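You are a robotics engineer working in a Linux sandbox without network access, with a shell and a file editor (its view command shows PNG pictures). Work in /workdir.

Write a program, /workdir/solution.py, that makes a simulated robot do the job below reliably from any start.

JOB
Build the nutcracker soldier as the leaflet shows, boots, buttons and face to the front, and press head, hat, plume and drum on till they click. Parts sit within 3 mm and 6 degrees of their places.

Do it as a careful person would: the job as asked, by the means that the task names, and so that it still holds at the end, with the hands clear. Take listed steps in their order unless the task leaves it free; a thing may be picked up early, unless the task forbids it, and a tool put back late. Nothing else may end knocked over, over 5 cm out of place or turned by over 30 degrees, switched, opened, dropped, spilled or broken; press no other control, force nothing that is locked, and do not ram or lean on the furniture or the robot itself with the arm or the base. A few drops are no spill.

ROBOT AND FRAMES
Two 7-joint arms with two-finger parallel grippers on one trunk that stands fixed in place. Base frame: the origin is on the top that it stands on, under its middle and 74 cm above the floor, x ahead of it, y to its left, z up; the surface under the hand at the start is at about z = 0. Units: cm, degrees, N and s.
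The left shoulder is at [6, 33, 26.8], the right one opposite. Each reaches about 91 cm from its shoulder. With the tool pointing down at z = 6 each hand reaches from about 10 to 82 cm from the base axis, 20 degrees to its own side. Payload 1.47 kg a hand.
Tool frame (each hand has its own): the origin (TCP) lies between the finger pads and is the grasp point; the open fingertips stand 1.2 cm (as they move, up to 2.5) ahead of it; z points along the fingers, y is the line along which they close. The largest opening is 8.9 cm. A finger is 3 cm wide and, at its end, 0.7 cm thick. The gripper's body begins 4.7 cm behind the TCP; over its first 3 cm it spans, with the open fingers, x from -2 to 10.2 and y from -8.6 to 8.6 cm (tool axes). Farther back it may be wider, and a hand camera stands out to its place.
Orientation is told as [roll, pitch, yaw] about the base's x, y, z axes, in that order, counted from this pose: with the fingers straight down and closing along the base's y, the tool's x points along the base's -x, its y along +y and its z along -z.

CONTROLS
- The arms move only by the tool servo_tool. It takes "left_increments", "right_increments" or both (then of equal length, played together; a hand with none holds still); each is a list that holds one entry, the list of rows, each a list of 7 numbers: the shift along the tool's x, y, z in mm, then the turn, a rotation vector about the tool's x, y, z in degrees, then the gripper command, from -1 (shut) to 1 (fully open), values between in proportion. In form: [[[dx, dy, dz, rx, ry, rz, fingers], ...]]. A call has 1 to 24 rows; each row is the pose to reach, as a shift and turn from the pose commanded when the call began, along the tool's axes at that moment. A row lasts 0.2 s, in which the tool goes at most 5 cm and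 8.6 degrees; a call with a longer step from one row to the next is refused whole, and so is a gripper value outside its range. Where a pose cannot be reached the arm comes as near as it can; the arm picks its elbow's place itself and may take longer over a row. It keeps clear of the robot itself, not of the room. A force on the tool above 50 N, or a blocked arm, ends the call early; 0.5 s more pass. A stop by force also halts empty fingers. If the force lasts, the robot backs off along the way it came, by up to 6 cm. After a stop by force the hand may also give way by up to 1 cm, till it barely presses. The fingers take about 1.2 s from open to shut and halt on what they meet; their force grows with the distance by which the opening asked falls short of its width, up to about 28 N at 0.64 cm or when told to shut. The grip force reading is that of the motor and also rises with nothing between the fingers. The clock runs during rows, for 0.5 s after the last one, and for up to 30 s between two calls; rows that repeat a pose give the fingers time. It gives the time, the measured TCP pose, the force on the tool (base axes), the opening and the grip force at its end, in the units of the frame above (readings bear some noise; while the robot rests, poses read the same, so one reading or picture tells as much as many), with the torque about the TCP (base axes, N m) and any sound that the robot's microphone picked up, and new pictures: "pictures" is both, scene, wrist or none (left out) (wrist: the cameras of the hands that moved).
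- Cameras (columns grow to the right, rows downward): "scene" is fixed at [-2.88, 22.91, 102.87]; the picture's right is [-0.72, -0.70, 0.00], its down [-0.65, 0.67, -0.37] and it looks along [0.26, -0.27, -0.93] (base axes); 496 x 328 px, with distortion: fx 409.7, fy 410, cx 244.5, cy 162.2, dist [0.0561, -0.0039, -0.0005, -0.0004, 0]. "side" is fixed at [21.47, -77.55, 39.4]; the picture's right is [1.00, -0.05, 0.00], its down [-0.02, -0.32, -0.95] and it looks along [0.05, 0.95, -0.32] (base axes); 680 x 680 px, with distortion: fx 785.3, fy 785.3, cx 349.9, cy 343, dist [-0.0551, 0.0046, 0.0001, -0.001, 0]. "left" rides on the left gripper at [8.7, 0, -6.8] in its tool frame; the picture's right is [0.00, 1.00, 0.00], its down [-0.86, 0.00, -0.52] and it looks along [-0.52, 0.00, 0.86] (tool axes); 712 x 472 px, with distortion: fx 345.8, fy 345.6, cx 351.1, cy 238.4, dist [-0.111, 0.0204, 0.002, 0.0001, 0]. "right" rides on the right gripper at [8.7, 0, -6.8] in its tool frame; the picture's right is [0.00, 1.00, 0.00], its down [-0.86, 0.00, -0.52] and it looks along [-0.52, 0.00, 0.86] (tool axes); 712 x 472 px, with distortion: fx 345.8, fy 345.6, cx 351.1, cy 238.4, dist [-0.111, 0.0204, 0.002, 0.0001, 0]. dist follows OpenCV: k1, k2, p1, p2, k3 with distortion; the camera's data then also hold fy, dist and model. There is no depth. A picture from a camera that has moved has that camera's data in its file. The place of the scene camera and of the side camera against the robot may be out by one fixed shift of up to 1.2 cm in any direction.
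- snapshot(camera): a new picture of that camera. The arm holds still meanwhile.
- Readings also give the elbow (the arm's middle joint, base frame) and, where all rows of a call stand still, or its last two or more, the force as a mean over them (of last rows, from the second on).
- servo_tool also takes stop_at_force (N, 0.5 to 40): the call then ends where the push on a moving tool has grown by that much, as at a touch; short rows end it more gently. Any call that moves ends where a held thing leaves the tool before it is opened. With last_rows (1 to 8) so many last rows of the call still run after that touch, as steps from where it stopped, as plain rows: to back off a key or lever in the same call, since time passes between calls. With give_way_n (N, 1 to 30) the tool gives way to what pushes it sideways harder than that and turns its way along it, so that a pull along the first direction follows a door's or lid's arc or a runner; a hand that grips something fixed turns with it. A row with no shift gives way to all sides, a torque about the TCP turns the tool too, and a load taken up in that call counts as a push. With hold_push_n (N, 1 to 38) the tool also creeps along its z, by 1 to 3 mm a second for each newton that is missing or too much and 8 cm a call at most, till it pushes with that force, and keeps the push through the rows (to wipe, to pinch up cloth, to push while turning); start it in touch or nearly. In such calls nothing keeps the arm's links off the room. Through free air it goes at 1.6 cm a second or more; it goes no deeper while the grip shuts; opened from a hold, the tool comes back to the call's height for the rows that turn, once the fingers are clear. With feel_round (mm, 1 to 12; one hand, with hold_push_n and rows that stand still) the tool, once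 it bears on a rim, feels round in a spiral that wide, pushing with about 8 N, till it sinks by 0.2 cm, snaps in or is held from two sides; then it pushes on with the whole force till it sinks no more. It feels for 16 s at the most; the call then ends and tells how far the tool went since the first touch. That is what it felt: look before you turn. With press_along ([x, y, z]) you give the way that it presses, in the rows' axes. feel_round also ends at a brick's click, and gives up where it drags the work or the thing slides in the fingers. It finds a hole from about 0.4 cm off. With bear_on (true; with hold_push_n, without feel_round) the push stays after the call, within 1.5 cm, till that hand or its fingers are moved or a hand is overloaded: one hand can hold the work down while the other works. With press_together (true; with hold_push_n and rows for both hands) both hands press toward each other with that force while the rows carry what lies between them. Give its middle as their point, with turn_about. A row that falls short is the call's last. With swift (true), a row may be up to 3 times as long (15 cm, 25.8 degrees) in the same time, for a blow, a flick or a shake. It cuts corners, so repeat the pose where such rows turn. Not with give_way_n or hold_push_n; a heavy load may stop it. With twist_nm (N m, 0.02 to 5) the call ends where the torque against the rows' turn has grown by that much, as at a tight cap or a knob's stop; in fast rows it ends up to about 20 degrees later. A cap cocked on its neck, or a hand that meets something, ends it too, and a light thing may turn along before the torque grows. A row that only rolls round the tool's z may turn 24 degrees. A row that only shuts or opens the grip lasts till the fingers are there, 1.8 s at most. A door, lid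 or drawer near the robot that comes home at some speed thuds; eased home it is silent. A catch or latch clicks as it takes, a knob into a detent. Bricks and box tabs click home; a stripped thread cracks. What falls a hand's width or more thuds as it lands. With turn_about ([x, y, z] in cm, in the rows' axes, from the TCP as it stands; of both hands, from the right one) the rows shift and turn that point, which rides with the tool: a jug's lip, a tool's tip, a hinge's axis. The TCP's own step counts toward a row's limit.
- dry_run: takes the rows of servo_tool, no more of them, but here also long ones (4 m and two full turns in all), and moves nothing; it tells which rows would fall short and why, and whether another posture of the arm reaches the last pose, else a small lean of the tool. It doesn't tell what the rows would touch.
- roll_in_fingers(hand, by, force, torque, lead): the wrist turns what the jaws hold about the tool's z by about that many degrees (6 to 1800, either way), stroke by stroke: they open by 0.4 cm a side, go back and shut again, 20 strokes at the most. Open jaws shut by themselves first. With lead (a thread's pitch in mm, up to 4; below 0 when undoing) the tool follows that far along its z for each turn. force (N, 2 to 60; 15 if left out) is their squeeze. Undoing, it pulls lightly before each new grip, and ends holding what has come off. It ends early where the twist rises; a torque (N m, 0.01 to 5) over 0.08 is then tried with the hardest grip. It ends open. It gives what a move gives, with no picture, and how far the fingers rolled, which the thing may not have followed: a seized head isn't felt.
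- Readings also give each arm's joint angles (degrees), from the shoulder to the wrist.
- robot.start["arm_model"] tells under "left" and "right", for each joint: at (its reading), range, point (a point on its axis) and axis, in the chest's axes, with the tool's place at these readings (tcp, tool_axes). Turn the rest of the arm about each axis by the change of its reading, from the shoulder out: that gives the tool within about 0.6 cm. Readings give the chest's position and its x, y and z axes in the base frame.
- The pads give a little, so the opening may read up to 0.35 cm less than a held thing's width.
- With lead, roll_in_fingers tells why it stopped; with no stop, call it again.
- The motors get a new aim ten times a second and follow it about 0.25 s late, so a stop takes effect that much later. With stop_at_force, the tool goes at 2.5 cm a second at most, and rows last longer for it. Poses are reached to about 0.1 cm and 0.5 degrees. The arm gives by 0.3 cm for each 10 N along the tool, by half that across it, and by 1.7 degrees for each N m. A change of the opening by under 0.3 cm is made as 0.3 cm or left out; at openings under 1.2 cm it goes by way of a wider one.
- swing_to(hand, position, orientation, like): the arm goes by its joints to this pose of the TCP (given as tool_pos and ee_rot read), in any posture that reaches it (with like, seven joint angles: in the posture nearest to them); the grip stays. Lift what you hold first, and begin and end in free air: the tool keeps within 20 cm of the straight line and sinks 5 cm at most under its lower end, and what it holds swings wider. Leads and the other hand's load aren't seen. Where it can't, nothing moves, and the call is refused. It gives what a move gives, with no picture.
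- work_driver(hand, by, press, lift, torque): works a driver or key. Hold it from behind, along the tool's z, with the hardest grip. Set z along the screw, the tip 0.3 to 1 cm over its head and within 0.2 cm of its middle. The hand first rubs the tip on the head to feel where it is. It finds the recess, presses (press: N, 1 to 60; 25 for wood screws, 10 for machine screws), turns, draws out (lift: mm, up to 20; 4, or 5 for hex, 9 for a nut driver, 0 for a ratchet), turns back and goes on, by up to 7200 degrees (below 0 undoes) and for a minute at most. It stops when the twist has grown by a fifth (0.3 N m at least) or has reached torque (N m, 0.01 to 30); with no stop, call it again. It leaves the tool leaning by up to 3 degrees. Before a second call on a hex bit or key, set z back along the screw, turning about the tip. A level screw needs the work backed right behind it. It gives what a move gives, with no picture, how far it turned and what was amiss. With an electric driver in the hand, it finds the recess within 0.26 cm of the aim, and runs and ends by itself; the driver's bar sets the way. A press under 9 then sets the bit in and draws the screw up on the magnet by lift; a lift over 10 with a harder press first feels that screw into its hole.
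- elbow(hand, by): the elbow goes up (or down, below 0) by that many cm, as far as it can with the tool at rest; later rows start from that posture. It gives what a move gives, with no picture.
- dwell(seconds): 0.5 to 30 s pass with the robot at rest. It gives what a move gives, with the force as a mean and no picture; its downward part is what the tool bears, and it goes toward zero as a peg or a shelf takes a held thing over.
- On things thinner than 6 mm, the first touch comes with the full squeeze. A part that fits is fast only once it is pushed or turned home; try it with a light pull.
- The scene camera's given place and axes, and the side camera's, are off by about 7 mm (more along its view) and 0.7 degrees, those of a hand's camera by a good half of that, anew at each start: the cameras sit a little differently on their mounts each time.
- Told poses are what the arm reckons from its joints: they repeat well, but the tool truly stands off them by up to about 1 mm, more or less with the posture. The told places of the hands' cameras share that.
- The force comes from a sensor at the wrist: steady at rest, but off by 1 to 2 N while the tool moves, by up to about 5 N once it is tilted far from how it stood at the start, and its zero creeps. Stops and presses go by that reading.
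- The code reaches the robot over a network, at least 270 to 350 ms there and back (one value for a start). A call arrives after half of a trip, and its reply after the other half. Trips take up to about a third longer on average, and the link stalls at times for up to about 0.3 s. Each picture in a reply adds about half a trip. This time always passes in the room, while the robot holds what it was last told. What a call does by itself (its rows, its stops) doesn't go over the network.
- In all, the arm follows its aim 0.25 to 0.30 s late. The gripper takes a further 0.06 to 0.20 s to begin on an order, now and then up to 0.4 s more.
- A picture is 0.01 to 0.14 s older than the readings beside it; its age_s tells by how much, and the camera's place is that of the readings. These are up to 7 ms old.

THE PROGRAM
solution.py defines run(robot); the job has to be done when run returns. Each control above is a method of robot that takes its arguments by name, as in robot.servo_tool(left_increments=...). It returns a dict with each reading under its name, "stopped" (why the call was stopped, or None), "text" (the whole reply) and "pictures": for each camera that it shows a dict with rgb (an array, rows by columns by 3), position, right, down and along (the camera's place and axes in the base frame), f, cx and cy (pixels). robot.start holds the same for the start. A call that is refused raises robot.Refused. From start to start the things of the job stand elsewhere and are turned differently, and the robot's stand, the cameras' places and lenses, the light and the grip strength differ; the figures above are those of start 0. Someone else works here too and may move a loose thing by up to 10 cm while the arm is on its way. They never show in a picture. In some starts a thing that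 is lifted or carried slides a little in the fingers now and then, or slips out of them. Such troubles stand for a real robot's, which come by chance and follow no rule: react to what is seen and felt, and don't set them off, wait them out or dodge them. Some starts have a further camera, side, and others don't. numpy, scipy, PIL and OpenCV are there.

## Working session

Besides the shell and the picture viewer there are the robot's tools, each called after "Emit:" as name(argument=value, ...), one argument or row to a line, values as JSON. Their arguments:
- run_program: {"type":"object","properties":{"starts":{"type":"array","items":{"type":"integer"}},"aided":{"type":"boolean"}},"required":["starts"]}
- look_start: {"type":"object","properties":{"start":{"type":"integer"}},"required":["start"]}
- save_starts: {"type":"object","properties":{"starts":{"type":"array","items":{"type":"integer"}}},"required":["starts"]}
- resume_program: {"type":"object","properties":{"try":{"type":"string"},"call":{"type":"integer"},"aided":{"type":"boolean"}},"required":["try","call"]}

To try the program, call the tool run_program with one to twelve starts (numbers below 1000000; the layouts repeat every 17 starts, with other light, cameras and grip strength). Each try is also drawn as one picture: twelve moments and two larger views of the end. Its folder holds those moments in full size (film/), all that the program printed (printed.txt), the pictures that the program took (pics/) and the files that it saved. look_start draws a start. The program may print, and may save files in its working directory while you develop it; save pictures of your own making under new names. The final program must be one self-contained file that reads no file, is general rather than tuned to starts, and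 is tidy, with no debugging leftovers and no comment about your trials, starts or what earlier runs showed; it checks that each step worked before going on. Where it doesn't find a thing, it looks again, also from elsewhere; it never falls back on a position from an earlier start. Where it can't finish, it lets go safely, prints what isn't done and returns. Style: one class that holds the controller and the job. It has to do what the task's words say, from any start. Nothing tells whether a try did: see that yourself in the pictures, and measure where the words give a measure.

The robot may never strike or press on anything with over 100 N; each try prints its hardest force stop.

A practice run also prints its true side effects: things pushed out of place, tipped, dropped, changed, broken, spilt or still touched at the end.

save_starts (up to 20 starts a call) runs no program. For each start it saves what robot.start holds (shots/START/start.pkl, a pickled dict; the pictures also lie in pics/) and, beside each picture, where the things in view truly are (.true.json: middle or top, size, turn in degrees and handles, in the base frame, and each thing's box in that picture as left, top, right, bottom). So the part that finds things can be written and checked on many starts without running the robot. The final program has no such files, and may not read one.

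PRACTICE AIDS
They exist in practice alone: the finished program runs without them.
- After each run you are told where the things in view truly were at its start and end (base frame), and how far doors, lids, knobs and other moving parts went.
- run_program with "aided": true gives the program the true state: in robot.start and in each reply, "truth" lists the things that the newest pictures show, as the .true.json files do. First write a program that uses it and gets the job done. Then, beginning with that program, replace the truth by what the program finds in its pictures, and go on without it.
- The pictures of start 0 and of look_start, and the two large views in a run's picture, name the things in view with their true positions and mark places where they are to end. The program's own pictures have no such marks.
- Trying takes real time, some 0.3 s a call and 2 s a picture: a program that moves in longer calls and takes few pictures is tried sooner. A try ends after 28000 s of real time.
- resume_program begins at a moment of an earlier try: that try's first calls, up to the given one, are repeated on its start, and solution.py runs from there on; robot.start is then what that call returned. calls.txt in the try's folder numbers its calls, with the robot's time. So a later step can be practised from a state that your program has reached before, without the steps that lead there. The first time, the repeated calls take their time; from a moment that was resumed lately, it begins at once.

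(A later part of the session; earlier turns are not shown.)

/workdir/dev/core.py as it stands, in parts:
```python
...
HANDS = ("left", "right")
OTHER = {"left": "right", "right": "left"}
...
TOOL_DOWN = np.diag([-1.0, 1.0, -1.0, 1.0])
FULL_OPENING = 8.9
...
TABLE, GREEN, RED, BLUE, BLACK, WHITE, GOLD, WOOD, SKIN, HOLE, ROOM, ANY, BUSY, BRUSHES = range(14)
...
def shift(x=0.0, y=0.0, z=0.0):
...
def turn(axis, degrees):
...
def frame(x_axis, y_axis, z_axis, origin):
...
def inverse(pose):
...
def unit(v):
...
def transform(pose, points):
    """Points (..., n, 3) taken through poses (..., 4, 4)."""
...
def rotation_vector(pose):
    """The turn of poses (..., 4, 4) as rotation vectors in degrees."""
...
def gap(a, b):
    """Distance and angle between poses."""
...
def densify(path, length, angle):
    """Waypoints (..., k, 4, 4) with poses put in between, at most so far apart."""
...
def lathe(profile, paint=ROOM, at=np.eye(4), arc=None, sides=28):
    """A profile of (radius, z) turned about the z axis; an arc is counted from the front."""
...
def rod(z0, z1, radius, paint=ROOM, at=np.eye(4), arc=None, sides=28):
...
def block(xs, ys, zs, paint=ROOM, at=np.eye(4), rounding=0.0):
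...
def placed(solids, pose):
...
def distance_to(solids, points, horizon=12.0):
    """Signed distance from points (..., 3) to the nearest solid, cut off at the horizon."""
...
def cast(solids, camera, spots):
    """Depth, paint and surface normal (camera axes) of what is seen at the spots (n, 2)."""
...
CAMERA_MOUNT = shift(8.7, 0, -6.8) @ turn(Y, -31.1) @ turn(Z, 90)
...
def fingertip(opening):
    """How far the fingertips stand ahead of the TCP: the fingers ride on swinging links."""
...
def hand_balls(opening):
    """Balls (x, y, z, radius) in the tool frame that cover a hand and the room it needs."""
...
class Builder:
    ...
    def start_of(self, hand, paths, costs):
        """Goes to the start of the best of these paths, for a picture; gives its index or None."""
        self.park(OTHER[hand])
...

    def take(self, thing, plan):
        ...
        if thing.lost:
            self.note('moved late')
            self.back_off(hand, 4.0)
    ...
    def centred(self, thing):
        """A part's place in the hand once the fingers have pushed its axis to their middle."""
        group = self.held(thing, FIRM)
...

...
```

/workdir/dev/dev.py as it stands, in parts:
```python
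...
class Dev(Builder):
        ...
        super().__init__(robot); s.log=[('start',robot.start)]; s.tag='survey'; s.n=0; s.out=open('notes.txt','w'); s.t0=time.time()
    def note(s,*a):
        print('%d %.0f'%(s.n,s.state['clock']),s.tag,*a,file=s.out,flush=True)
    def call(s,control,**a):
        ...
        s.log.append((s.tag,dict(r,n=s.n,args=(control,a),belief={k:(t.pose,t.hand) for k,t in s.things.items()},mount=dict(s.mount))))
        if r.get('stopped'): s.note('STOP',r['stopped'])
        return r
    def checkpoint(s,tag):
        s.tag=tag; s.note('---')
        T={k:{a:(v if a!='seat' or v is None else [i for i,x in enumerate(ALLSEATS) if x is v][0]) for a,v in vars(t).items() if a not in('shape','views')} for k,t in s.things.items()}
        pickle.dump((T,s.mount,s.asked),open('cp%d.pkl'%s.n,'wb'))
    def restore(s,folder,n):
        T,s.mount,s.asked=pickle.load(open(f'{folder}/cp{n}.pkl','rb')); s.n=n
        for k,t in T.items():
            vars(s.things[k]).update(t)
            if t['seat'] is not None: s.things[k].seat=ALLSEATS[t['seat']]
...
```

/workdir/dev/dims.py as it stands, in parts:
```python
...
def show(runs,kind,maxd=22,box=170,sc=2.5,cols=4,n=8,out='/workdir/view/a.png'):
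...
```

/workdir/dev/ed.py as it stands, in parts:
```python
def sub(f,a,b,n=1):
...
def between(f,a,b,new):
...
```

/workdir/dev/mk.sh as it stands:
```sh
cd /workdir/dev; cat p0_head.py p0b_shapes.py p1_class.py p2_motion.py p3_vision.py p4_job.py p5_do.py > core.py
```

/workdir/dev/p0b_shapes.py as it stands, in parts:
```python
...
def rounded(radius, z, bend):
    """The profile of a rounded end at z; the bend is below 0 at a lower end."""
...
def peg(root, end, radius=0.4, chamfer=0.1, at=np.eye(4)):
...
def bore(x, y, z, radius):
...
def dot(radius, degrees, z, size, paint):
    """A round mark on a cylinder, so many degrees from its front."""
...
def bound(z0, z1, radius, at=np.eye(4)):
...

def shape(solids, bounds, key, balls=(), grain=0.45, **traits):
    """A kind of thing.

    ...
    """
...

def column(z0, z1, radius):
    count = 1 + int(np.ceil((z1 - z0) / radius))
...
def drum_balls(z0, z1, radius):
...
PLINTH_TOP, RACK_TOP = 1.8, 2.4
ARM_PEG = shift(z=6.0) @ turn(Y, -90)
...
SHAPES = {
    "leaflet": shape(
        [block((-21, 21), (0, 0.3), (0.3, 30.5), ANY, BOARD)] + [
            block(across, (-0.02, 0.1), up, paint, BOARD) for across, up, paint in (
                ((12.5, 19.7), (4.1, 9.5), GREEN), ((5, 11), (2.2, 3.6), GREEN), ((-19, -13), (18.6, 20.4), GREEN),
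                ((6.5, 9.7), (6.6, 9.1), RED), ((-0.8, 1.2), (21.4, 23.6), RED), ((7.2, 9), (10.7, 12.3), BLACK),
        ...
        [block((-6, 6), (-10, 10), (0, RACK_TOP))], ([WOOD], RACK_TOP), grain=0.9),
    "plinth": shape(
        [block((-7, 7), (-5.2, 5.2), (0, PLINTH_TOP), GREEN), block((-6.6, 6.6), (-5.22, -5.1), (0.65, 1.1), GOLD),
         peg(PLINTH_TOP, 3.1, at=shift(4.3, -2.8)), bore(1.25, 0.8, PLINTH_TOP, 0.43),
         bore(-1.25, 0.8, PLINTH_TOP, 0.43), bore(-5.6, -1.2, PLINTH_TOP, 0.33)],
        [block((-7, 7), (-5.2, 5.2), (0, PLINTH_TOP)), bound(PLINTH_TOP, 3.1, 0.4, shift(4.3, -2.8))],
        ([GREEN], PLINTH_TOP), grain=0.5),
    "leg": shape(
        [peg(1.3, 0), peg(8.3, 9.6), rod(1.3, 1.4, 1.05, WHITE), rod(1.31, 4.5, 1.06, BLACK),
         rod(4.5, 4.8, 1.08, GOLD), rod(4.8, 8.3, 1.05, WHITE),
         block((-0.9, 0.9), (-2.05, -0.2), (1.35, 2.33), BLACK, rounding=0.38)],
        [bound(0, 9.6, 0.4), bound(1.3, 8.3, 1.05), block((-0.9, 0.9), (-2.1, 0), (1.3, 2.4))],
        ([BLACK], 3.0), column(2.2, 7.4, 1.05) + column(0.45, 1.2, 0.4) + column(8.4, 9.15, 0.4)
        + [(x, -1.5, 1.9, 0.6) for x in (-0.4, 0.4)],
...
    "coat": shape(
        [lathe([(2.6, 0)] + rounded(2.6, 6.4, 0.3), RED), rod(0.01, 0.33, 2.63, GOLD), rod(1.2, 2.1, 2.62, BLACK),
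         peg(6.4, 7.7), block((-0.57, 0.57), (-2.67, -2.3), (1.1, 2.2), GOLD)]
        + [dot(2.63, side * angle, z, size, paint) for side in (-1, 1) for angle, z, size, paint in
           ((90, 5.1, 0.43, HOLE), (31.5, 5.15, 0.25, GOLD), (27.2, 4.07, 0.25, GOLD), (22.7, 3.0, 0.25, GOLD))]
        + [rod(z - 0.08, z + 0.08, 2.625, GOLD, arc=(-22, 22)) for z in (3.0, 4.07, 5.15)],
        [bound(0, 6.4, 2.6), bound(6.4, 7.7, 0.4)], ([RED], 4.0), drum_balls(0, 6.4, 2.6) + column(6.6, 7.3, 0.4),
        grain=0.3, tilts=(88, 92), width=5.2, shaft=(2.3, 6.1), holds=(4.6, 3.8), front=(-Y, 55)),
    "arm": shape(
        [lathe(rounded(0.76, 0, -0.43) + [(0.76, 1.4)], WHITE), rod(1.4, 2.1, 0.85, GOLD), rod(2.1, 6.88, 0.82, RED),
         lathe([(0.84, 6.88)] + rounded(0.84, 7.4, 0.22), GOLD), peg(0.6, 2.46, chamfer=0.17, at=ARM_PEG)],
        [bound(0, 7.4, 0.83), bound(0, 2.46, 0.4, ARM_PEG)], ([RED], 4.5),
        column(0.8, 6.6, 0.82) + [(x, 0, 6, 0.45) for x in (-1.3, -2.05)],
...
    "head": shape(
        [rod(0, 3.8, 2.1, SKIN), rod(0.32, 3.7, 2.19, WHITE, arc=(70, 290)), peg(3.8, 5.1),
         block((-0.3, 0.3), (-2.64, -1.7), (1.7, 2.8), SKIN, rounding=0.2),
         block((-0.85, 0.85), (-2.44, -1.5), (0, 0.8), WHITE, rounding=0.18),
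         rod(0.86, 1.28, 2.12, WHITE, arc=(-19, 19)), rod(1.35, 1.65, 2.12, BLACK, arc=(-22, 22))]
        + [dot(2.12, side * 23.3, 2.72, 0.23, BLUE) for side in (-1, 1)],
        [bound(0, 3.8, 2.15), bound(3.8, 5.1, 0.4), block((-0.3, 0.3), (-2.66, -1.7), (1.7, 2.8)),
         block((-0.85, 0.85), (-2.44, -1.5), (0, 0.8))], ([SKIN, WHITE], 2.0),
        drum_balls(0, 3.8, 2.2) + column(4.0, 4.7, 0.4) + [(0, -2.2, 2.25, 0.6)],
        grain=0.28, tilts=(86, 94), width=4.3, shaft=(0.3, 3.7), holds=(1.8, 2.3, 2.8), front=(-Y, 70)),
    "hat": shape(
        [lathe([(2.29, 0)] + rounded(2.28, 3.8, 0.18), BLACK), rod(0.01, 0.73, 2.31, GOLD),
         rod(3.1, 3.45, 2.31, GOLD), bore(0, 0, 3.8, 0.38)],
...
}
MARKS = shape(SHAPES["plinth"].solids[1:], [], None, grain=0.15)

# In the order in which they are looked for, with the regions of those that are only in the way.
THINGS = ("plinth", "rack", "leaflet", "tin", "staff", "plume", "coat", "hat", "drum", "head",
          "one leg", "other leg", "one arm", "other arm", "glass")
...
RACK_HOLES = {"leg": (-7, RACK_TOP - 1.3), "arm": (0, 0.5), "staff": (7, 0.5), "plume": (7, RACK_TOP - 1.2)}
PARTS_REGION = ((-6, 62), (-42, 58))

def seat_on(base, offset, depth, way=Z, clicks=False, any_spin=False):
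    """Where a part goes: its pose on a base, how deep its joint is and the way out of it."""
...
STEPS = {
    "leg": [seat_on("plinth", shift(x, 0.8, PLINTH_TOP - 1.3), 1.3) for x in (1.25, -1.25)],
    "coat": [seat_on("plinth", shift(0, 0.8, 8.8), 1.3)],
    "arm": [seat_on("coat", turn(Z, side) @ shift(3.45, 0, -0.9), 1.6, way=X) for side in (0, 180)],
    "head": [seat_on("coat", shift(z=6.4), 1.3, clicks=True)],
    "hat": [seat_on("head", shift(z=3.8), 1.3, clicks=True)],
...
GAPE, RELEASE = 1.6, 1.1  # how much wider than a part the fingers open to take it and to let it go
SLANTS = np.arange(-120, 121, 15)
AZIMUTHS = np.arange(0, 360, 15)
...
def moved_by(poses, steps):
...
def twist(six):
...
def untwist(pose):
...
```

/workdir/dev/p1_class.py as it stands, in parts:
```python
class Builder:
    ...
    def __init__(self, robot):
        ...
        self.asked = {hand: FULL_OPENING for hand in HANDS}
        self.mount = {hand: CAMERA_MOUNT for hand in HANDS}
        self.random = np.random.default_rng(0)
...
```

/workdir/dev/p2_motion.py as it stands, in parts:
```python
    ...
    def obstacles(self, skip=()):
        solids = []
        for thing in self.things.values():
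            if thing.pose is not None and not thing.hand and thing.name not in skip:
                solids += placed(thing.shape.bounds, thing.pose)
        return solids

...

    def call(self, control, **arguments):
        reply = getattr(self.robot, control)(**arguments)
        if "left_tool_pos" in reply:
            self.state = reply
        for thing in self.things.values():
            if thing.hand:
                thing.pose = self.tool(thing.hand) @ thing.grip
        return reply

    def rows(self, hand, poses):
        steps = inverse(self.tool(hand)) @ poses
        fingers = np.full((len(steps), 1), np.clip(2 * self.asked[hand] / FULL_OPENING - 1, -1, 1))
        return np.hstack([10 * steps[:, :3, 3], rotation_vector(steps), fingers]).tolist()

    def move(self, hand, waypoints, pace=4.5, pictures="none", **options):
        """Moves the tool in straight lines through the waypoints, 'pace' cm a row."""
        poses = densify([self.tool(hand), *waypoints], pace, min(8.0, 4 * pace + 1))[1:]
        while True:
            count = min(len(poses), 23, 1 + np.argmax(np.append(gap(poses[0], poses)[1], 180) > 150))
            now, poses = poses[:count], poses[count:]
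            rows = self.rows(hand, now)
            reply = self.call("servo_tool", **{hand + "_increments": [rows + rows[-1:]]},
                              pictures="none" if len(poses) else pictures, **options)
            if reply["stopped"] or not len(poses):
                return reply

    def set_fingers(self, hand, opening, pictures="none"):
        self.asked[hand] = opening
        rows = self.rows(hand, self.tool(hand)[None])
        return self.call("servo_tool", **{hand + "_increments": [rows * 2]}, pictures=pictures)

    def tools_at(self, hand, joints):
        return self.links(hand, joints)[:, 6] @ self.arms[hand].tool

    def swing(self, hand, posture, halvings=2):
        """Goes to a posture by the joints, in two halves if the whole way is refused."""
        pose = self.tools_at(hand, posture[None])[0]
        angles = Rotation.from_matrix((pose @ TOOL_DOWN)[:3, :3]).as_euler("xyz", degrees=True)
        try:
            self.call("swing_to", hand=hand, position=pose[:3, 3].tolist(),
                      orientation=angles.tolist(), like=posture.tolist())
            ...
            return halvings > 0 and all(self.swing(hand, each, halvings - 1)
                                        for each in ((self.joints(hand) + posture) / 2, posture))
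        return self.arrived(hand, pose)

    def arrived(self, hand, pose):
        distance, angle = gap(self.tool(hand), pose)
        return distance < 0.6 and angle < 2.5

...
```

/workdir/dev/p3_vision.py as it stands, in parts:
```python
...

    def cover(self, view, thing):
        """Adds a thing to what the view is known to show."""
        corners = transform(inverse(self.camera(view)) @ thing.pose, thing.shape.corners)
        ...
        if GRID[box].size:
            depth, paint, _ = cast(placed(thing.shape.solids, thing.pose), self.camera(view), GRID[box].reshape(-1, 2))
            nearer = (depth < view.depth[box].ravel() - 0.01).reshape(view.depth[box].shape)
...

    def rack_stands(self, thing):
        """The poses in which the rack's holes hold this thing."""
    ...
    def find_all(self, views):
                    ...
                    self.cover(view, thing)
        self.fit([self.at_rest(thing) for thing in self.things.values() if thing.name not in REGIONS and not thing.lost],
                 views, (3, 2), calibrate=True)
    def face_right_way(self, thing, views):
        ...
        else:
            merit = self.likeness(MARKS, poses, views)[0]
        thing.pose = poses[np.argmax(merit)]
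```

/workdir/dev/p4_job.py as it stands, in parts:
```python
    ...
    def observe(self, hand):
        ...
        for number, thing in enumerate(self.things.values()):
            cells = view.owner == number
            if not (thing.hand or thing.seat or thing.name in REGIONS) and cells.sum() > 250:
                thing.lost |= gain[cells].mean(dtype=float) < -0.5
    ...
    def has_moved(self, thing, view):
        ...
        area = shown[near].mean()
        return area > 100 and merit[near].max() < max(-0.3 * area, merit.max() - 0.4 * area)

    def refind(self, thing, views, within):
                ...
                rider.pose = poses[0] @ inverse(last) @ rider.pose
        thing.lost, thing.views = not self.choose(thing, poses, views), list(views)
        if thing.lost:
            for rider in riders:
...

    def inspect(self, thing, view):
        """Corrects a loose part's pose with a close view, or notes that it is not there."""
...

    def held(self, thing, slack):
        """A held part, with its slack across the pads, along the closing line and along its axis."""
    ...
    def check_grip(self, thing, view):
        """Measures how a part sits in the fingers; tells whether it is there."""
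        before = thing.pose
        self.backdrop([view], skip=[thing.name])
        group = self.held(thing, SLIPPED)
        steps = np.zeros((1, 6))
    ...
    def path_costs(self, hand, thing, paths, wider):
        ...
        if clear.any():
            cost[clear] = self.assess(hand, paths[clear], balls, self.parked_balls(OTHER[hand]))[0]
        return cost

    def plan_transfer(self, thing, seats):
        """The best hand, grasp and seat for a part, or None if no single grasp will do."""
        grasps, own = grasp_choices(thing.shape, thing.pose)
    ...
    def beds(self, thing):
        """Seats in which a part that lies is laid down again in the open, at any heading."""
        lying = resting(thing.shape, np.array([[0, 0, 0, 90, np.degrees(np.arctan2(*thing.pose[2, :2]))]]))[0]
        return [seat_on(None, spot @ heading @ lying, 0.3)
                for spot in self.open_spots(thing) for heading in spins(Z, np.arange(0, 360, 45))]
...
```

```bash
cd /workdir/dev; sh bak.sh; cat > e1.py <<'EOF'
from ed import *
f='p0b_shapes.py'
between(f,'def shape(solids','def column','''def sampled(solids, whole, grain):
    """Points about a grain apart on the bare surface of some solids of a whole."""
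    random = np.random.default_rng(0)
    surface = []
    for one in solids:
        areas = np.linalg.norm(np.cross(*(one.triangles[:, 1:] - one.triangles[:, :1]).swapaxes(0, 1)), axis=1) / 2
        face = np.searchsorted(np.cumsum(areas), np.arange(grain ** 2 / 2, areas.sum(), grain ** 2))
        points = np.einsum("ni,nij->nj", random.dirichlet([1, 1, 1], len(face)), one.triangles[face])
        bare = (distance_to(whole, points + 0.03 * one.normals[face]) > 0.028) & (one.paint != ANY)
        surface.append(np.column_stack([points, one.normals[face], np.full(len(face), one.paint)])[bare])
    surface = np.vstack(surface)
    return Record(grain=grain, points=surface[:, :3], normals=surface[:, 3:6], paints=surface[:, 6].astype(int),
                  exposed=exposed(whole, surface[:, :3] + 0.08 * surface[:, 3:6]))


def shape(body, bounds, key, balls=(), marks=(), grain=0.45, **traits):
    """A kind of thing.

    body: how it looks. marks: what on the body shows which way it is turned. bounds: the room it
    takes. key: a paint and the height on its axis where that paint stands out. balls: (x, y, z,
    radius) that cover it while it is carried.
    """
    solids = [*body, *marks]
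    corners = np.vstack([one.points for one in solids])
    traits = {"turns_freely": False, "tilts": None, "width": 0.0, "front": (Z, 180), **traits}
    return Record(solids=solids, body=body, marks=marks and sampled(marks, solids, 0.12), bounds=bounds, key=key,
                  balls=np.array(balls), corners=corners[ConvexHull(corners).vertices], height=corners[:, 2].max(),
                  **vars(sampled(solids, solids, grain)), **traits)


''')
between(f,'    "plinth": shape(','    "hat": shape(','''    "plinth": shape(
        [block((-7, 7), (-5.2, 5.2), (0, PLINTH_TOP), GREEN)],
        [block((-7, 7), (-5.2, 5.2), (0, PLINTH_TOP)), bound(PLINTH_TOP, 3.1, 0.4, shift(4.3, -2.8))],
        ([GREEN], PLINTH_TOP), grain=0.5,
        marks=[block((-6.6, 6.6), (-5.22, -5.1), (0.65, 1.1), GOLD), peg(PLINTH_TOP, 3.1, at=shift(4.3, -2.8)),
               bore(1.25, 0.8, PLINTH_TOP, 0.43), bore(-1.25, 0.8, PLINTH_TOP, 0.43),
               bore(-5.6, -1.2, PLINTH_TOP, 0.33)]),
    "leg": shape(
        [peg(1.3, 0), peg(8.3, 9.6), rod(1.3, 1.4, 1.05, WHITE), rod(1.31, 4.5, 1.06, BLACK),
         rod(4.5, 4.8, 1.08, GOLD), rod(4.8, 8.3, 1.05, WHITE)],
        [bound(0, 9.6, 0.4), bound(1.3, 8.3, 1.05), block((-0.9, 0.9), (-2.1, 0), (1.3, 2.4))],
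        ([BLACK], 3.0), column(2.2, 7.4, 1.05) + column(0.45, 1.2, 0.4) + column(8.4, 9.15, 0.4)
        + [(x, -1.5, 1.9, 0.6) for x in (-0.4, 0.4)],
        marks=[block((-0.9, 0.9), (-2.05, -0.2), (1.35, 2.33), BLACK, rounding=0.38)],
        grain=0.3, tilts=(50, 130), width=2.1, shaft=(1.4, 8.3), holds=(7.0, 6.1, 5.2, 4.0, 2.8), front=(-Y, 100)),
    "coat": shape(
        [lathe([(2.6, 0)] + rounded(2.6, 6.4, 0.3), RED), rod(0.01, 0.33, 2.63, GOLD), rod(1.2, 2.1, 2.62, BLACK),
         peg(6.4, 7.7)],
        [bound(0, 6.4, 2.6), bound(6.4, 7.7, 0.4)], ([RED], 4.0), drum_balls(0, 6.4, 2.6) + column(6.6, 7.3, 0.4),
        marks=[block((-0.57, 0.57), (-2.67, -2.3), (1.1, 2.2), GOLD)]
        + [dot(2.63, side * angle, z, size, paint) for side in (-1, 1) for angle, z, size, paint in
           ((90, 5.1, 0.43, HOLE), (31.5, 5.15, 0.25, GOLD), (27.2, 4.07, 0.25, GOLD), (22.7, 3.0, 0.25, GOLD))]
        + [rod(z - 0.08, z + 0.08, 2.625, GOLD, arc=(-22, 22)) for z in (3.0, 4.07, 5.15)],
        grain=0.3, tilts=(88, 92), width=5.2, shaft=(2.3, 6.1), holds=(4.6, 3.8), front=(-Y, 55)),
    "arm": shape(
        [lathe(rounded(0.76, 0, -0.43) + [(0.76, 1.4)], WHITE), rod(1.4, 2.1, 0.85, GOLD), rod(2.1, 6.88, 0.82, RED),
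         lathe([(0.84, 6.88)] + rounded(0.84, 7.4, 0.22), GOLD)],
        [bound(0, 7.4, 0.83), bound(0, 2.46, 0.4, ARM_PEG)], ([RED], 4.5),
        column(0.8, 6.6, 0.82) + [(x, 0, 6, 0.45) for x in (-1.3, -2.05)],
        marks=[peg(0.6, 2.46, chamfer=0.17, at=ARM_PEG)],
        grain=0.25, tilts=(85, 105), width=1.65, shaft=(0.5, 7.2), holds=(5.9, 5.0, 4.1, 3.4, 2.2), front=(-X, 100)),
    "head": shape(
        [rod(0, 3.8, 2.1, SKIN), peg(3.8, 5.1)],
        [bound(0, 3.8, 2.15), bound(3.8, 5.1, 0.4), block((-0.3, 0.3), (-2.66, -1.7), (1.7, 2.8)),
         block((-0.85, 0.85), (-2.44, -1.5), (0, 0.8))], ([SKIN, WHITE], 2.0),
        drum_balls(0, 3.8, 2.2) + column(4.0, 4.7, 0.4) + [(0, -2.2, 2.25, 0.6)],
        marks=[rod(0.32, 3.7, 2.19, WHITE, arc=(70, 290)),
               block((-0.3, 0.3), (-2.64, -1.7), (1.7, 2.8), SKIN, rounding=0.2),
               block((-0.85, 0.85), (-2.44, -1.5), (0, 0.8), WHITE, rounding=0.18),
               rod(0.86, 1.28, 2.12, WHITE, arc=(-19, 19)), rod(1.35, 1.65, 2.12, BLACK, arc=(-22, 22))]
        + [dot(2.12, side * 23.3, 2.72, 0.23, BLUE) for side in (-1, 1)],
        grain=0.28, tilts=(86, 94), width=4.3, shaft=(0.3, 3.7), holds=(1.8, 2.3, 2.8), front=(-Y, 70)),
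''')
sub(f,'MARKS = shape(SHAPES["plinth"].solids[1:], [], None, grain=0.15)\n','')
sub(f,'PARTS_REGION =','''# Where fingertips press on a part that clicks: the height on it and their opening.
PRESS_AT = {"head": (3.8, 1.4), "hat": (3.8, 0.0), "plume": (3.6, 0.5), "drum": (2.77, 0.0)}
PARTS_REGION =''')
f='p3_vision.py'
sub(f,'self.likeness(MARKS,','self.likeness(thing.shape.marks,')
sub(f,'''    def cover(self, view, thing):
        """Adds a thing to what the view is known to show."""''','''    def cover(self, view, thing, solids=None):
        """Adds a thing, or some of its solids, to what the view is known to show."""''')
sub(f,'''            depth, paint, _ = cast(placed(thing.shape.solids, thing.pose), self.camera(view), GRID[box].reshape(-1, 2))''','''            solids = placed(solids or thing.shape.solids, thing.pose)
            depth, paint, _ = cast(solids, self.camera(view), GRID[box].reshape(-1, 2))''')
sub(f,'''    def rack_stands(''','''    def find_spin(self, thing, views):
        """Turns a part about its axis to where its marks agree best with the views."""
        if thing.shape.marks:
            self.backdrop(views, skip=[thing.name])
            for view in views:
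                self.cover(view, thing, thing.shape.body)
            poses = thing.pose @ spins(Z, np.arange(0, 360, 3))
            merit = self.likeness(thing.shape.marks, poses, views)[0]
            thing.pose = poses[ndimage.gaussian_filter1d(merit, 0.7, mode="wrap").argmax()]

    def rack_stands(''')
sub(f,'''        self.fit([self.at_rest(thing) for thing in self.things.values() if thing.name not''','''        for thing in self.things.values():
            if thing.kind in STEPS:
                self.find_spin(thing, views)
        self.fit([self.at_rest(thing) for thing in self.things.values() if thing.name not''')
f='p1_class.py'
between(f,'        self.mount =',None,'''        self.aim = {hand: self.tool(hand) for hand in HANDS}
        self.landings = {hand: 1 for hand in HANDS}
        self.mount = {hand: CAMERA_MOUNT for hand in HANDS}
        self.random = np.random.default_rng(0)
        self.snaps = 0
        self.failures = []
        self.things = {name: Record(name=name, kind=name.split()[-1], shape=SHAPES[name.split()[-1]], pose=None,
                                    views=[], lost=False, studied=False, hand=None, grip=None, taken=None,
                                    seat=None, clicked=False, done=False) for name in THINGS}

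''')
f='p2_motion.py'
between(f,'    def call(self','    def tools_at','''    def call(self, control, **arguments):
        """Runs a control, and keeps track of clicks and of what the hands hold."""
        reply = getattr(self.robot, control)(**arguments)
        if "left_tool_pos" in reply:
            self.state = reply
        self.snaps += any(sound in str(reply.get("heard")) for sound in ("snap", "click"))
        for thing in self.things.values():
            if thing.hand:
                thing.pose = self.tool(thing.hand) @ thing.grip
                if self.opening(thing.hand) < 0.4 * thing.shape.width:
                    thing.hand, thing.lost = None, True
                    thing.pose = shift(*thing.pose[:2, 3])
        return reply

    def servo(self, hand, poses, **options):
        """Runs rows through these poses, and keeps track of the pose that is commanded.

        The arm lands a little beside its aim each time, so the aim is known better than one
        reading tells it.
        """
        steps, before = inverse(self.aim[hand]) @ poses, self.force(hand)
        fingers = np.full((len(steps), 1), np.clip(2 * self.asked[hand] / FULL_OPENING - 1, -1, 1))
        rows = np.hstack([10 * steps[:, :3, 3], rotation_vector(steps), fingers]).tolist()
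        reply = self.call("servo_tool", **{hand + "_increments": [rows + rows[-1:]]}, **options)
        miss = untwist(inverse(poses[-1]) @ self.tool(hand))
        pushing = max(np.linalg.norm(before), np.linalg.norm(self.force(hand))) > 4
        if reply["stopped"] or np.linalg.norm(miss * [1, 1, 1, 0.2, 0.2, 0.2]) > (1.6 if pushing else 0.35):
            self.aim[hand], self.landings[hand] = self.tool(hand), 1
        elif pushing:
            self.aim[hand] = poses[-1]
        else:
            self.landings[hand] += 1
            self.aim[hand] = poses[-1] @ twist(miss / min(self.landings[hand], 8))
        return reply

    def move(self, hand, waypoints, pace=4.5, pictures="none", **options):
        """Moves the tool in straight lines through the waypoints, 'pace' cm a row; tells if it got through."""
        poses = densify([self.aim[hand], *waypoints], pace, min(7.0, 4 * pace + 1))[1:]
        while len(poses):
            count = min(len(poses), 23, 1 + np.argmax(np.append(gap(poses[0], poses)[1], 180) > 150))
            now, poses = poses[:count], poses[count:]
            reply = self.servo(hand, now, pictures="none" if len(poses) else pictures, **options)
            if reply["stopped"] or (len(poses) and not self.arrived(hand, now[-1])):
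                return False
        return True

    def set_fingers(self, hand, opening):
        self.asked[hand] = opening
        self.servo(hand, self.aim[hand][None], pictures="none")

''')
sub(f,'''                                        for each in ((self.joints(hand) + posture) / 2, posture))
        return self.arrived(hand, pose)''','''                                        for each in ((self.joints(hand) + posture) / 2, posture))
        there = self.arrived(hand, pose)
        self.aim[hand], self.landings[hand] = (pose, 5) if there else (self.tool(hand), 1)
        return there''')
sub(f,'return distance < 0.6 and angle < 2.5','return distance < 0.3 and angle < 1.5')
sub(f,'pace, min(7.0, 4 * pace + 1))','pace, min(7.0, 4 * pace + 1))')
sub(f,'waypoints, pace=4.5','waypoints, pace=4.4')
f='p4_job.py'
sub(f,'''            cells = view.owner == number
''','''            cells = (view.owner == number) & ~np.isin(view.behind, (WHITE, SKIN))
''')
sub(f,'''        return area > 100 and merit[near].max() < max(-0.3 * area, merit.max() - 0.4 * area)
''','''        if area < 100 or merit[near].max() > max(-0.3 * area, merit.max() - 0.4 * area):
            return False
        return merit.max() > 0.3 * area or self.edges_shown(thing, view) < 0.4

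    def edges_shown(self, thing, view):
        """The share of a thing's edges that the view shows where they are expected."""
        pose = thing.pose
        share = self.fit([Record(things=[thing], frame=pose, slack=(0.1, 0.1, 0.1, 1, 1, 3))], [view], (4, 2))[0]
        thing.pose = pose
        return share
''')
sub(f,"        thing.lost, thing.views = not self.choose(thing, poses, views), list(views)\n","        thing.lost, thing.views, thing.studied = not self.choose(thing, poses, views), list(views), False\n")
between(f,'    def inspect','    def held','''    def facing(self, thing):
        """The heading along which a camera looks at a thing's marks."""
        toward = thing.pose[:3, :3] @ (0.6 * Z - thing.shape.front[0])
        return np.degrees(np.arctan2(toward[1], toward[0]))

    def study(self, thing):
        """Measures closely which way a loose part is turned, from where its marks show."""
        for _ in range(2 * bool(thing.shape.marks)):
            before = thing.pose
            views = self.views_of(transform(before, (0, 0, thing.shape.marks.points[:, 2].mean())),
                                  self.facing(thing) + np.array([-35, 35]), 40, 18)
            thing.lost = any(self.has_moved(thing, view) for view in views)
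            if thing.lost:
                return
            thing.views = views if len(views) > 1 else thing.views + views
            self.fit([self.at_rest(thing)], thing.views, (6, 3))
            self.find_spin(thing, thing.views)
            self.fit([self.at_rest(thing)], thing.views, (3, 2))
            if gap(before, thing.pose)[1] < 30:
                break
        thing.studied = True

    def inspect(self, thing, view):
        """Corrects a part's pose with a close view, or notes that it is not there."""
        thing.lost |= self.has_moved(thing, view)
        if not thing.lost:
            thing.views = thing.views[-7:] + [view]
            self.fit([self.at_rest(thing)], thing.views, (4, 2))

''')
sub(f,'''        before = thing.pose
        self.backdrop([view], skip=[thing.name])
        group''','''        before = thing.pose = self.tool(thing.hand) @ thing.taken
        self.backdrop([view], skip=[thing.name])
        group''')
sub(f,'''self.parked_balls(OTHER[hand]))[0]
        return cost''','''self.parked_balls(OTHER[hand]))[0]
        for failed_hand, tool in self.failures:
            distance, angle = gap(tool, paths[:, -2])
            cost += 2.0 * (failed_hand == hand) * (distance < 2) * (angle < 20)
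        return cost''')
between(f,'        middle = transform(thing.pose, (0, 0, thing.shape.height / 2))\n        lying' if False else '        lying = resting(','        return [seat_on(None, spot @ heading','''        spin = np.degrees(np.arctan2(*thing.pose[2, :2]))
        poses = resting(thing.shape, np.array([(0, 0, 0, tilt, spin) for tilt in range(75, 106)], float))
        lying = poses[transform(poses, (0, 0, thing.shape.height / 2))[:, 2].argmin()]
''')
s=open(f).read().rstrip('\n')+'''

'''
open(f,'w').write(s)
EOF
python e1.py
cat > p5_do.py <<'EOF'
    # ---------------------------------------------------------------------------- taking

    def start_of(self, hand, paths, costs):
        """Goes to the start of the best of these paths, for a picture; gives its index or None."""
        self.park(OTHER[hand])
        plan = self.cheapest(hand, paths, costs, self.carried_balls(hand), self.robot_balls(OTHER[hand]))
        return plan.index if plan and self.travel(hand, plan, "wrist") else None

    def back_off(self, hand, distance):
        self.move(hand, [self.aim[hand] @ shift(z=-distance)], pace=1.0)

    def take(self, thing, plan):
        """Grips a part as planned; tells whether it is in the hand."""
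        hand, width, planned = plan.hand, thing.shape.width, thing.pose @ plan.grasp
        self.set_fingers(hand, width + GAPE)
        if self.start_of(hand, self.pick_paths(thing, planned[None]), np.zeros(1)) is None:
            self.failures.append((hand, planned))
            return False
        self.inspect(thing, self.observe(hand))
        distance, angle = gap(planned, thing.pose @ plan.grasp)
        self.note('inspect', '%.2f %.1f' % (distance, angle), [t.name for t in self.lost_things()])
        if self.lost_things() or distance > 0.4 or angle > 6:
            return False
        path = self.pick_paths(thing, (thing.pose @ plan.grasp)[None])[0]
        self.move(hand, path[1:3], pace=2.5, pictures="wrist")
        thing.lost = self.has_moved(thing, self.picture(hand))
        if thing.lost:
            self.note('moved late')
            self.back_off(hand, 4.0)
            return False
        if self.move(hand, path[3:4], pace=0.5, stop_at_force=6) and self.arrived(hand, path[3]):
            self.set_fingers(hand, 0.0)
            if -0.45 < self.opening(hand) - width < 0.3:
                thing.hand, thing.views, thing.studied = hand, [], False
                thing.grip = thing.taken = self.centred(thing)
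                return True
            self.set_fingers(hand, width + GAPE)
        self.note('take failed', self.opening(hand))
        self.back_off(hand, 7.0)
        self.failures.append((hand, planned))
        thing.lost = not thing.seat
        return False

    def centred(self, thing):
        """A part's place in the hand once the fingers have pushed its axis to their middle."""
        into_tool = inverse(self.tool(thing.hand))
        found = into_tool @ self.held(thing, FIRM).frame
        axis = unit(found[:3, 2] * [1, 0, 1])
        wanted = frame(np.cross(Y, axis), Y, axis, found[:3, 3] * [1, 0, 1])
        return wanted @ inverse(found) @ into_tool @ thing.pose

    def let_go(self, thing, pose):
        """Opens the hand that holds a part, which then stands at this pose, and draws back."""
        hand, thing.hand, thing.pose = thing.hand, None, pose
        self.set_fingers(hand, thing.shape.width + RELEASE)
        self.back_off(hand, 6.0)

    # --------------------------------------------------------------------------- placing

    def short_of(self, thing, seat):
        """How far a part still is from home, along its joint."""
        joint = (0, 0, 6.0 if thing.kind == "arm" else 0.0)
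        return self.way_out(seat) @ (transform(thing.pose, joint) - transform(self.goal(seat), joint))

    def carry_to(self, thing, seats):
        """Carries a held part to over the handiest of the seats; gives it and the part's turn in it."""
        hand, options, paths, costs = thing.hand, [], [], []
        for seat in seats:
            twirls = spins(Z, AZIMUTHS if seat.any_spin or (thing.shape.turns_freely and seat.base) else [0])
            tools = self.goal(seat) @ twirls @ inverse(thing.grip)
            options += [(seat, twirl) for twirl in twirls]
            paths += list(self.place_paths(seat, tools))
            costs += list(self.tightness(tools, thing, RELEASE, 0.0))
        index = self.start_of(hand, np.array(paths), np.array(costs)) if options else None
        return None if index is None or not thing.hand else options[index]

    def line_up(self, thing, seat, twirl, offset):
        """Brings a held part just before its seat by sight; gives the tool's pose for it at home."""
        hand = thing.hand
        for look in range(4):
            view = self.observe(hand)
            seen = self.check_grip(thing, view), not seat.base or self.check_base(seat, view)
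            home = moved_by(self.goal(seat) @ twirl @ inverse(thing.grip), offset)
            hover = self.place_paths(seat, home[None])[0, 1]
            self.note('line', seen, untwist(inverse(self.goal(seat) @ twirl) @ thing.pose), untwist(inverse(thing.taken) @ thing.grip))
            if not seen[1] or self.tightness(home, thing, RELEASE, -0.1) == np.inf:
                return None
            distance, angle = gap(self.aim[hand], hover)
            if look and distance < 0.07 and angle < 1.5:
                break
            if not (self.move(hand, [hover], pace=0.6, pictures="wrist", stop_at_force=5) and thing.hand):
                return None
        return home

    def lower_in(self, thing, seat, home):
        """Lowers a held part into its joint; tells whether it went in."""
        hand, rest = thing.hand, self.force(thing.hand)
        for height, force in ((seat.depth - 0.45, 3), (-0.1, 4)):
            self.move(hand, [moved_by(home, height * Z)], pace=0.15, stop_at_force=force)
            self.note('in', untwist(inverse(home) @ self.tool(hand)), self.force(hand) - rest, '%.2f' % self.short_of(thing, seat))
            if not thing.hand or self.short_of(thing, seat) > max(seat.depth - 0.3, 0.5):
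                return False
        return True

    def slide_in(self, thing, seat, home):
        """Slides an arm's peg into the coat, watching that the figure does not give way instead."""
        hand, coat, way, rest = thing.hand, self.things[seat.base], self.way_out(seat), self.force(thing.hand)
        upright, foot = coat.pose, self.things["plinth"].pose @ shift(0, 0.8, PLINTH_TOP)
        for left in (1.2, 0.8, 0.35, -0.1):
            self.move(hand, [moved_by(home, left * way)], pace=0.15, pictures="wrist", stop_at_force=5)
            if not thing.hand:
                break
            view = self.picture(hand)
            self.backdrop([view])
            self.fit([Record(things=[coat], frame=foot, slack=(0.05, 0.05, 0.05, 1.0, 2.0, 1.0))], [view], (20, 10, 4, 2))
            self.check_grip(thing, view)
            short = self.short_of(thing, seat)
            self.note('slide', left, '%.2f' % short, untwist(inverse(upright) @ coat.pose), self.force(hand) - rest)
            if short - left > 0.33:
                break
        coat.pose = upright
        return bool(thing.hand) and short < 0.22

    def press(self, hand, home, most):
        """Presses down, from a touch near the tool's home pose, till a click; tells if there was one."""
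        snaps, rest = self.snaps, self.force(hand)
        for _ in range(9):
            offset = self.tool(hand)[:3, 3] - home[:3, 3]
            if self.snaps > snaps or self.force(hand)[2] - rest[2] > most or offset[2] < -0.3:
                break
            self.move(hand, [moved_by(self.aim[hand], [*(-0.7 * offset[:2]), -0.17])], pace=0.1)
            self.note('press', self.tool(hand)[:3, 3] - home[:3, 3], self.force(hand) - rest, self.state.get('heard'))
        self.move(hand, [moved_by(home, (self.tool(hand)[2, 3] - home[2, 3] + 0.05) * Z)], pace=0.3)
        return self.snaps > snaps

    def put(self, thing, seats):
        """Puts a held part into one of the seats and lets go; tells whether that worked."""
        hand, chosen = thing.hand, self.carry_to(thing, seats)
        if not chosen:
            return False
        (seat, twirl), snaps = chosen, self.snaps
        sideways = thing.kind == "arm" and seat.base == "coat"
        for offset in ARM_OFFSETS if sideways else PEG_OFFSETS:
            home = self.line_up(thing, seat, twirl, self.things["plinth"].pose[:3, :3] @ offset)
            if home is None:
                return False
            if (self.slide_in if sideways else self.lower_in)(thing, seat, home):
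                break
            self.move(hand, self.place_paths(seat, home[None])[0, 1:2], pace=0.3, pictures="wrist")
            if not thing.hand:
                return False
        else:
            return False
        thing.clicked = seat.clicks and (self.snaps > snaps or self.press(hand, home, 13))
        if not thing.hand:
            return False
        self.let_go(thing, self.goal(seat) @ twirl)
        if any(seat is each for each in STEPS[thing.kind]):
            thing.seat = seat
        else:
            thing.lost = True
        return True

    def deliver(self, thing, seat):
        """Lifts a gripped part and puts it into a seat, or else down in a safe place."""
        hand = thing.hand
        self.move(hand, [moved_by(self.aim[hand], 4 * Z)], pace=1.0)
        for _ in range(2):
            if not thing.hand or self.put(thing, [seat]):
                return
            self.note('put failed')
            if thing.hand:
                self.move(hand, [moved_by(self.aim[hand], 1.5 * self.way_out(seat) + 3 * Z)], pace=1.0)
                self.audit(self.things["plinth"])
                self.recover()
        self.failures.append((hand, self.goal(seat) @ inverse(thing.grip)))
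        for places in (self.stands, self.beds):
            if thing.hand:
                self.put(thing, places(thing))

    def press_with_fingertips(self, thing):
        """Presses a part home from above."""
        height, opening = PRESS_AT[thing.kind]
        tools = (thing.pose @ shift(z=height) @ spins(Z, AZIMUTHS) @ TOOL_DOWN @ shift(z=-fingertip(opening)))
        paths = np.stack([moved_by(tools, 4 * Z), moved_by(tools, 0.8 * Z), tools], 1)
        balls = hand_balls(opening)
        room = self.room(tools, balls, skip=[thing.name])
        costs = np.where(room > 0.2, -room, np.inf)
        plans = [self.cheapest(hand, paths, costs, balls, self.parked_balls(OTHER[hand])) for hand in HANDS]
        plan = min(filter(None, plans), key=lambda each: each.cost + self.parked(each.hand), default=None)
        if plan:
            hand, snaps = plan.hand, self.snaps
            self.set_fingers(hand, opening)
            if self.start_of(hand, plan.path[None], np.zeros(1)) is not None:
                self.move(hand, plan.path[1:2], pace=1.0, stop_at_force=4)
                self.move(hand, plan.path[2:], pace=0.15, stop_at_force=3)
                thing.clicked = self.snaps > snaps or self.press(hand, plan.path[2], 30)
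                self.back_off(hand, 5.0)

    def straighten(self, thing):
        """Grips a part that is in its seat, and turns and pushes it to its place."""
        seat, plan = thing.seat, self.plan_transfer(thing, [thing.seat])
        if plan and self.take(thing, plan):
            twirl = inverse(self.goal(seat)) @ thing.pose
            twirl = turn(Z, np.degrees(np.arctan2(twirl[1, 0], twirl[0, 0])) * thing.shape.turns_freely)
            home = self.goal(seat) @ twirl @ inverse(thing.grip)
            self.move(plan.hand, [moved_by(home, 0.07 * Z)], pace=0.3, stop_at_force=8)
            self.move(plan.hand, [moved_by(home, 0.07 * Z - 0.15 * self.way_out(seat))], pace=0.15, stop_at_force=6)
            if thing.hand:
                self.let_go(thing, self.goal(seat) @ twirl)

    # ------------------------------------------------------------------------- the job

    def audit(self, thing):
        """Looks at the figure from its front, at this part above all, and notes what is amiss."""
        plinth = self.things["plinth"]
        front = plinth.pose[:3, 1]
        views = self.views_of(transform(thing.pose, (0, 0, min(thing.shape.height / 2, 2.5))),
                              np.degrees(np.arctan2(front[1], front[0])) + np.array([-25, 25]), 35, 20)
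        if not views:
            return
        self.backdrop(views)
        if self.fit([self.at_rest(plinth)], views, (8, 4, 2))[0] < 0.4:
            plinth.lost = True
            return
        for part in self.figure()[1:]:
            if any(self.has_moved(part, view) for view in views):
                self.note('gone', part.name)
                part.seat, part.done, part.clicked, part.lost = None, False, False, True
            elif part is thing or part.kind == "arm":
                part.done = self.sits_right(part, views)

    def sits_right(self, part, views):
        """Measures a seated part; tells whether it is well within the tolerance of its place."""
        goal, believed = self.goal(part.seat), part.pose
        joint = shift(z=6.0 if part.kind == "arm" else 1.0)
        loose = Record(things=[part], frame=part.pose @ joint, slack=(0.2, 0.2, 0.3, 3, 3, 10))
        self.fit([loose], views, (8, 4))
        if part.kind in ("leg", "head"):
            self.find_spin(part, views)
        loose.frame = part.pose @ joint
        share = self.fit([loose], views, (3, 2))[0]
        off = untwist(inverse((believed if part.shape.turns_freely else goal) @ joint) @ part.pose @ joint)
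        off[5] *= not part.shape.turns_freely
        right = np.linalg.norm(off[:3]) < 0.2 and np.linalg.norm(off[3:]) < 3.5
        self.note('audit', part.name, '%.2f' % share, off, right)
        part.views = list(views)
        if right:
            part.pose = believed if part.shape.turns_freely else goal @ turn(Z, off[5])
        return right

    def work_on(self, thing, seats):
        """Does the next thing that this part needs."""
        if not thing.seat:
            if not thing.studied:
                self.study(thing)
            plan = None if thing.lost else self.plan_step(thing, seats)
            self.note('plan', plan and (plan.hand, plan.seat.base, round(plan.cost, 1), untwist(plan.grasp)))
            if plan and self.take(thing, plan):
                self.deliver(thing, plan.seat)
        elif thing.seat.clicks and not thing.clicked:
            self.press_with_fingertips(thing)
        else:
            self.straighten(thing)
        if thing.seat:
            self.audit(thing)
            thing.done &= thing.clicked or not thing.seat or not thing.seat.clicks

    def look_round(self):
        for hand in HANDS:
            self.move(hand, [moved_by(self.aim[hand], max(37 - self.aim[hand][2, 3], 0.1) * Z)])
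        self.find_all(self.survey())

    def next_part(self):
        """The first part in the leaflet's order that is not done, with the seats it may take."""
        for kind, seats in STEPS.items():
            parts = [thing for thing in self.things.values() if thing.kind == kind and not thing.done]
            for part in parts:
                if part.seat:
                    return part, [part.seat]
            if parts:
                return self.first_of(parts, [seat for seat in seats if all(
                    thing.seat is not seat for thing in self.things.values())])
        return None, []

    def build(self):
        for _ in range(16):
            self.checkpoint('next')
            self.recover()
            thing, seats = self.next_part()
            if not thing:
                break
            for _ in range(8):
                self.checkpoint(thing.name)
                self.recover()
                self.work_on(thing, seats)
                if thing.done or thing.hand:
                    break
            if not thing.done:
                break
        for hand in HANDS:
            self.park(hand)
        missing = [thing.name for thing in self.things.values() if thing.kind in STEPS and not thing.done]
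        print("Not done: " + ", ".join(missing) if missing else "The soldier is built.")
EOF
cat > e1.py <<'EOF'
from ed import *
f='p0b_shapes.py'
sub(f,'''SLANTS = ''','''# Where a peg is tried, beside its place as seen. The figure rides up over an arm's peg that is a
# little high, but is pushed away by one that is low.
PEG_OFFSETS = np.array([(0, 0, 0), (0, 0, 0), (0.12, 0, 0), (-0.12, 0, 0), (0, 0.12, 0), (0, -0.12, 0)])
ARM_OFFSETS = np.array([(0, 0, 0.09), (0, 0, 0.17), (0, 0, 0.03), (0, 0.08, 0.12), (0, -0.08, 0.12), (0, 0, 0.26)])
SLANTS = ''')
f='dev.py'
sub(f,"    def checkpoint(","""    def recover(s):
        if s.lost_things():
            s.note('recover',[t.name for t in s.lost_things()]); super().recover(); s.note('still lost',[t.name for t in s.lost_things()])
    def checkpoint(""")
sub(f,"s.note('STOP',r['stopped'])","s.note('STOP',r['stopped'][:70] if 'as was asked' not in r['stopped'] else 'touch')\n        if r.get('heard'): s.note('HEARD',r['heard'])")
sub(f,"s.tag=tag; s.note('---')","s.tag=tag")
sub(f,"pickle.dump((T,s.mount,s.asked)","pickle.dump((T,s.mount,s.asked,s.aim)")
sub(f,"T,s.mount,s.asked=pickle","T,s.mount,s.asked,s.aim=pickle")
sub(f,"            vars(s.things[k]).update(t)","            vars(s.things[k]).update(t,studied=False)")
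sub(f,"""    def note(s,*a):""","""    def note(s,*a):
        a=[x if not isinstance(x,tuple) else ' '.join(map(str,x)) for x in a]""")
EOF
python e1.py; sh mk.sh; export OMP_NUM_THREADS=1 OPENBLAS_NUM_THREADS=1; cat tva.sh; sh tva.sh
```

```text
export OMP_NUM_THREADS=1 OPENBLAS_NUM_THREADS=1
sh mk.sh; (python tv.py 0 1 3 5 6 8 > /tmp/a.txt 2>&1 & python tv.py 9 10 11 12 13 14 > /tmp/b.txt 2>&1 ; wait); cat /tmp/a.txt /tmp/b.txt
0 10s 
1 9s coat d=[-0.  0. -0.] yaw -19 tilt 0 q 1.00 m 9.00
3 9s 
5 10s 
6 10s coat d=[ 0.   0.  -0.1] yaw 61 tilt 0 q 1.00 m 9.00
8 10s 
9 9s 
10 9s head d=[ 0.2 -0.  -0.1] yaw 0 tilt 0 q 1.00 m 9.00
11 9s coat d=[-0.1 -0.1 -0.1] yaw 82 tilt 0 q 1.00 m 9.00
12 9s 
13 10s plume d=[ 0.1  0.1 -0.1] yaw 0 tilt -5 q 1.00 m 9.00
14 10s 
```

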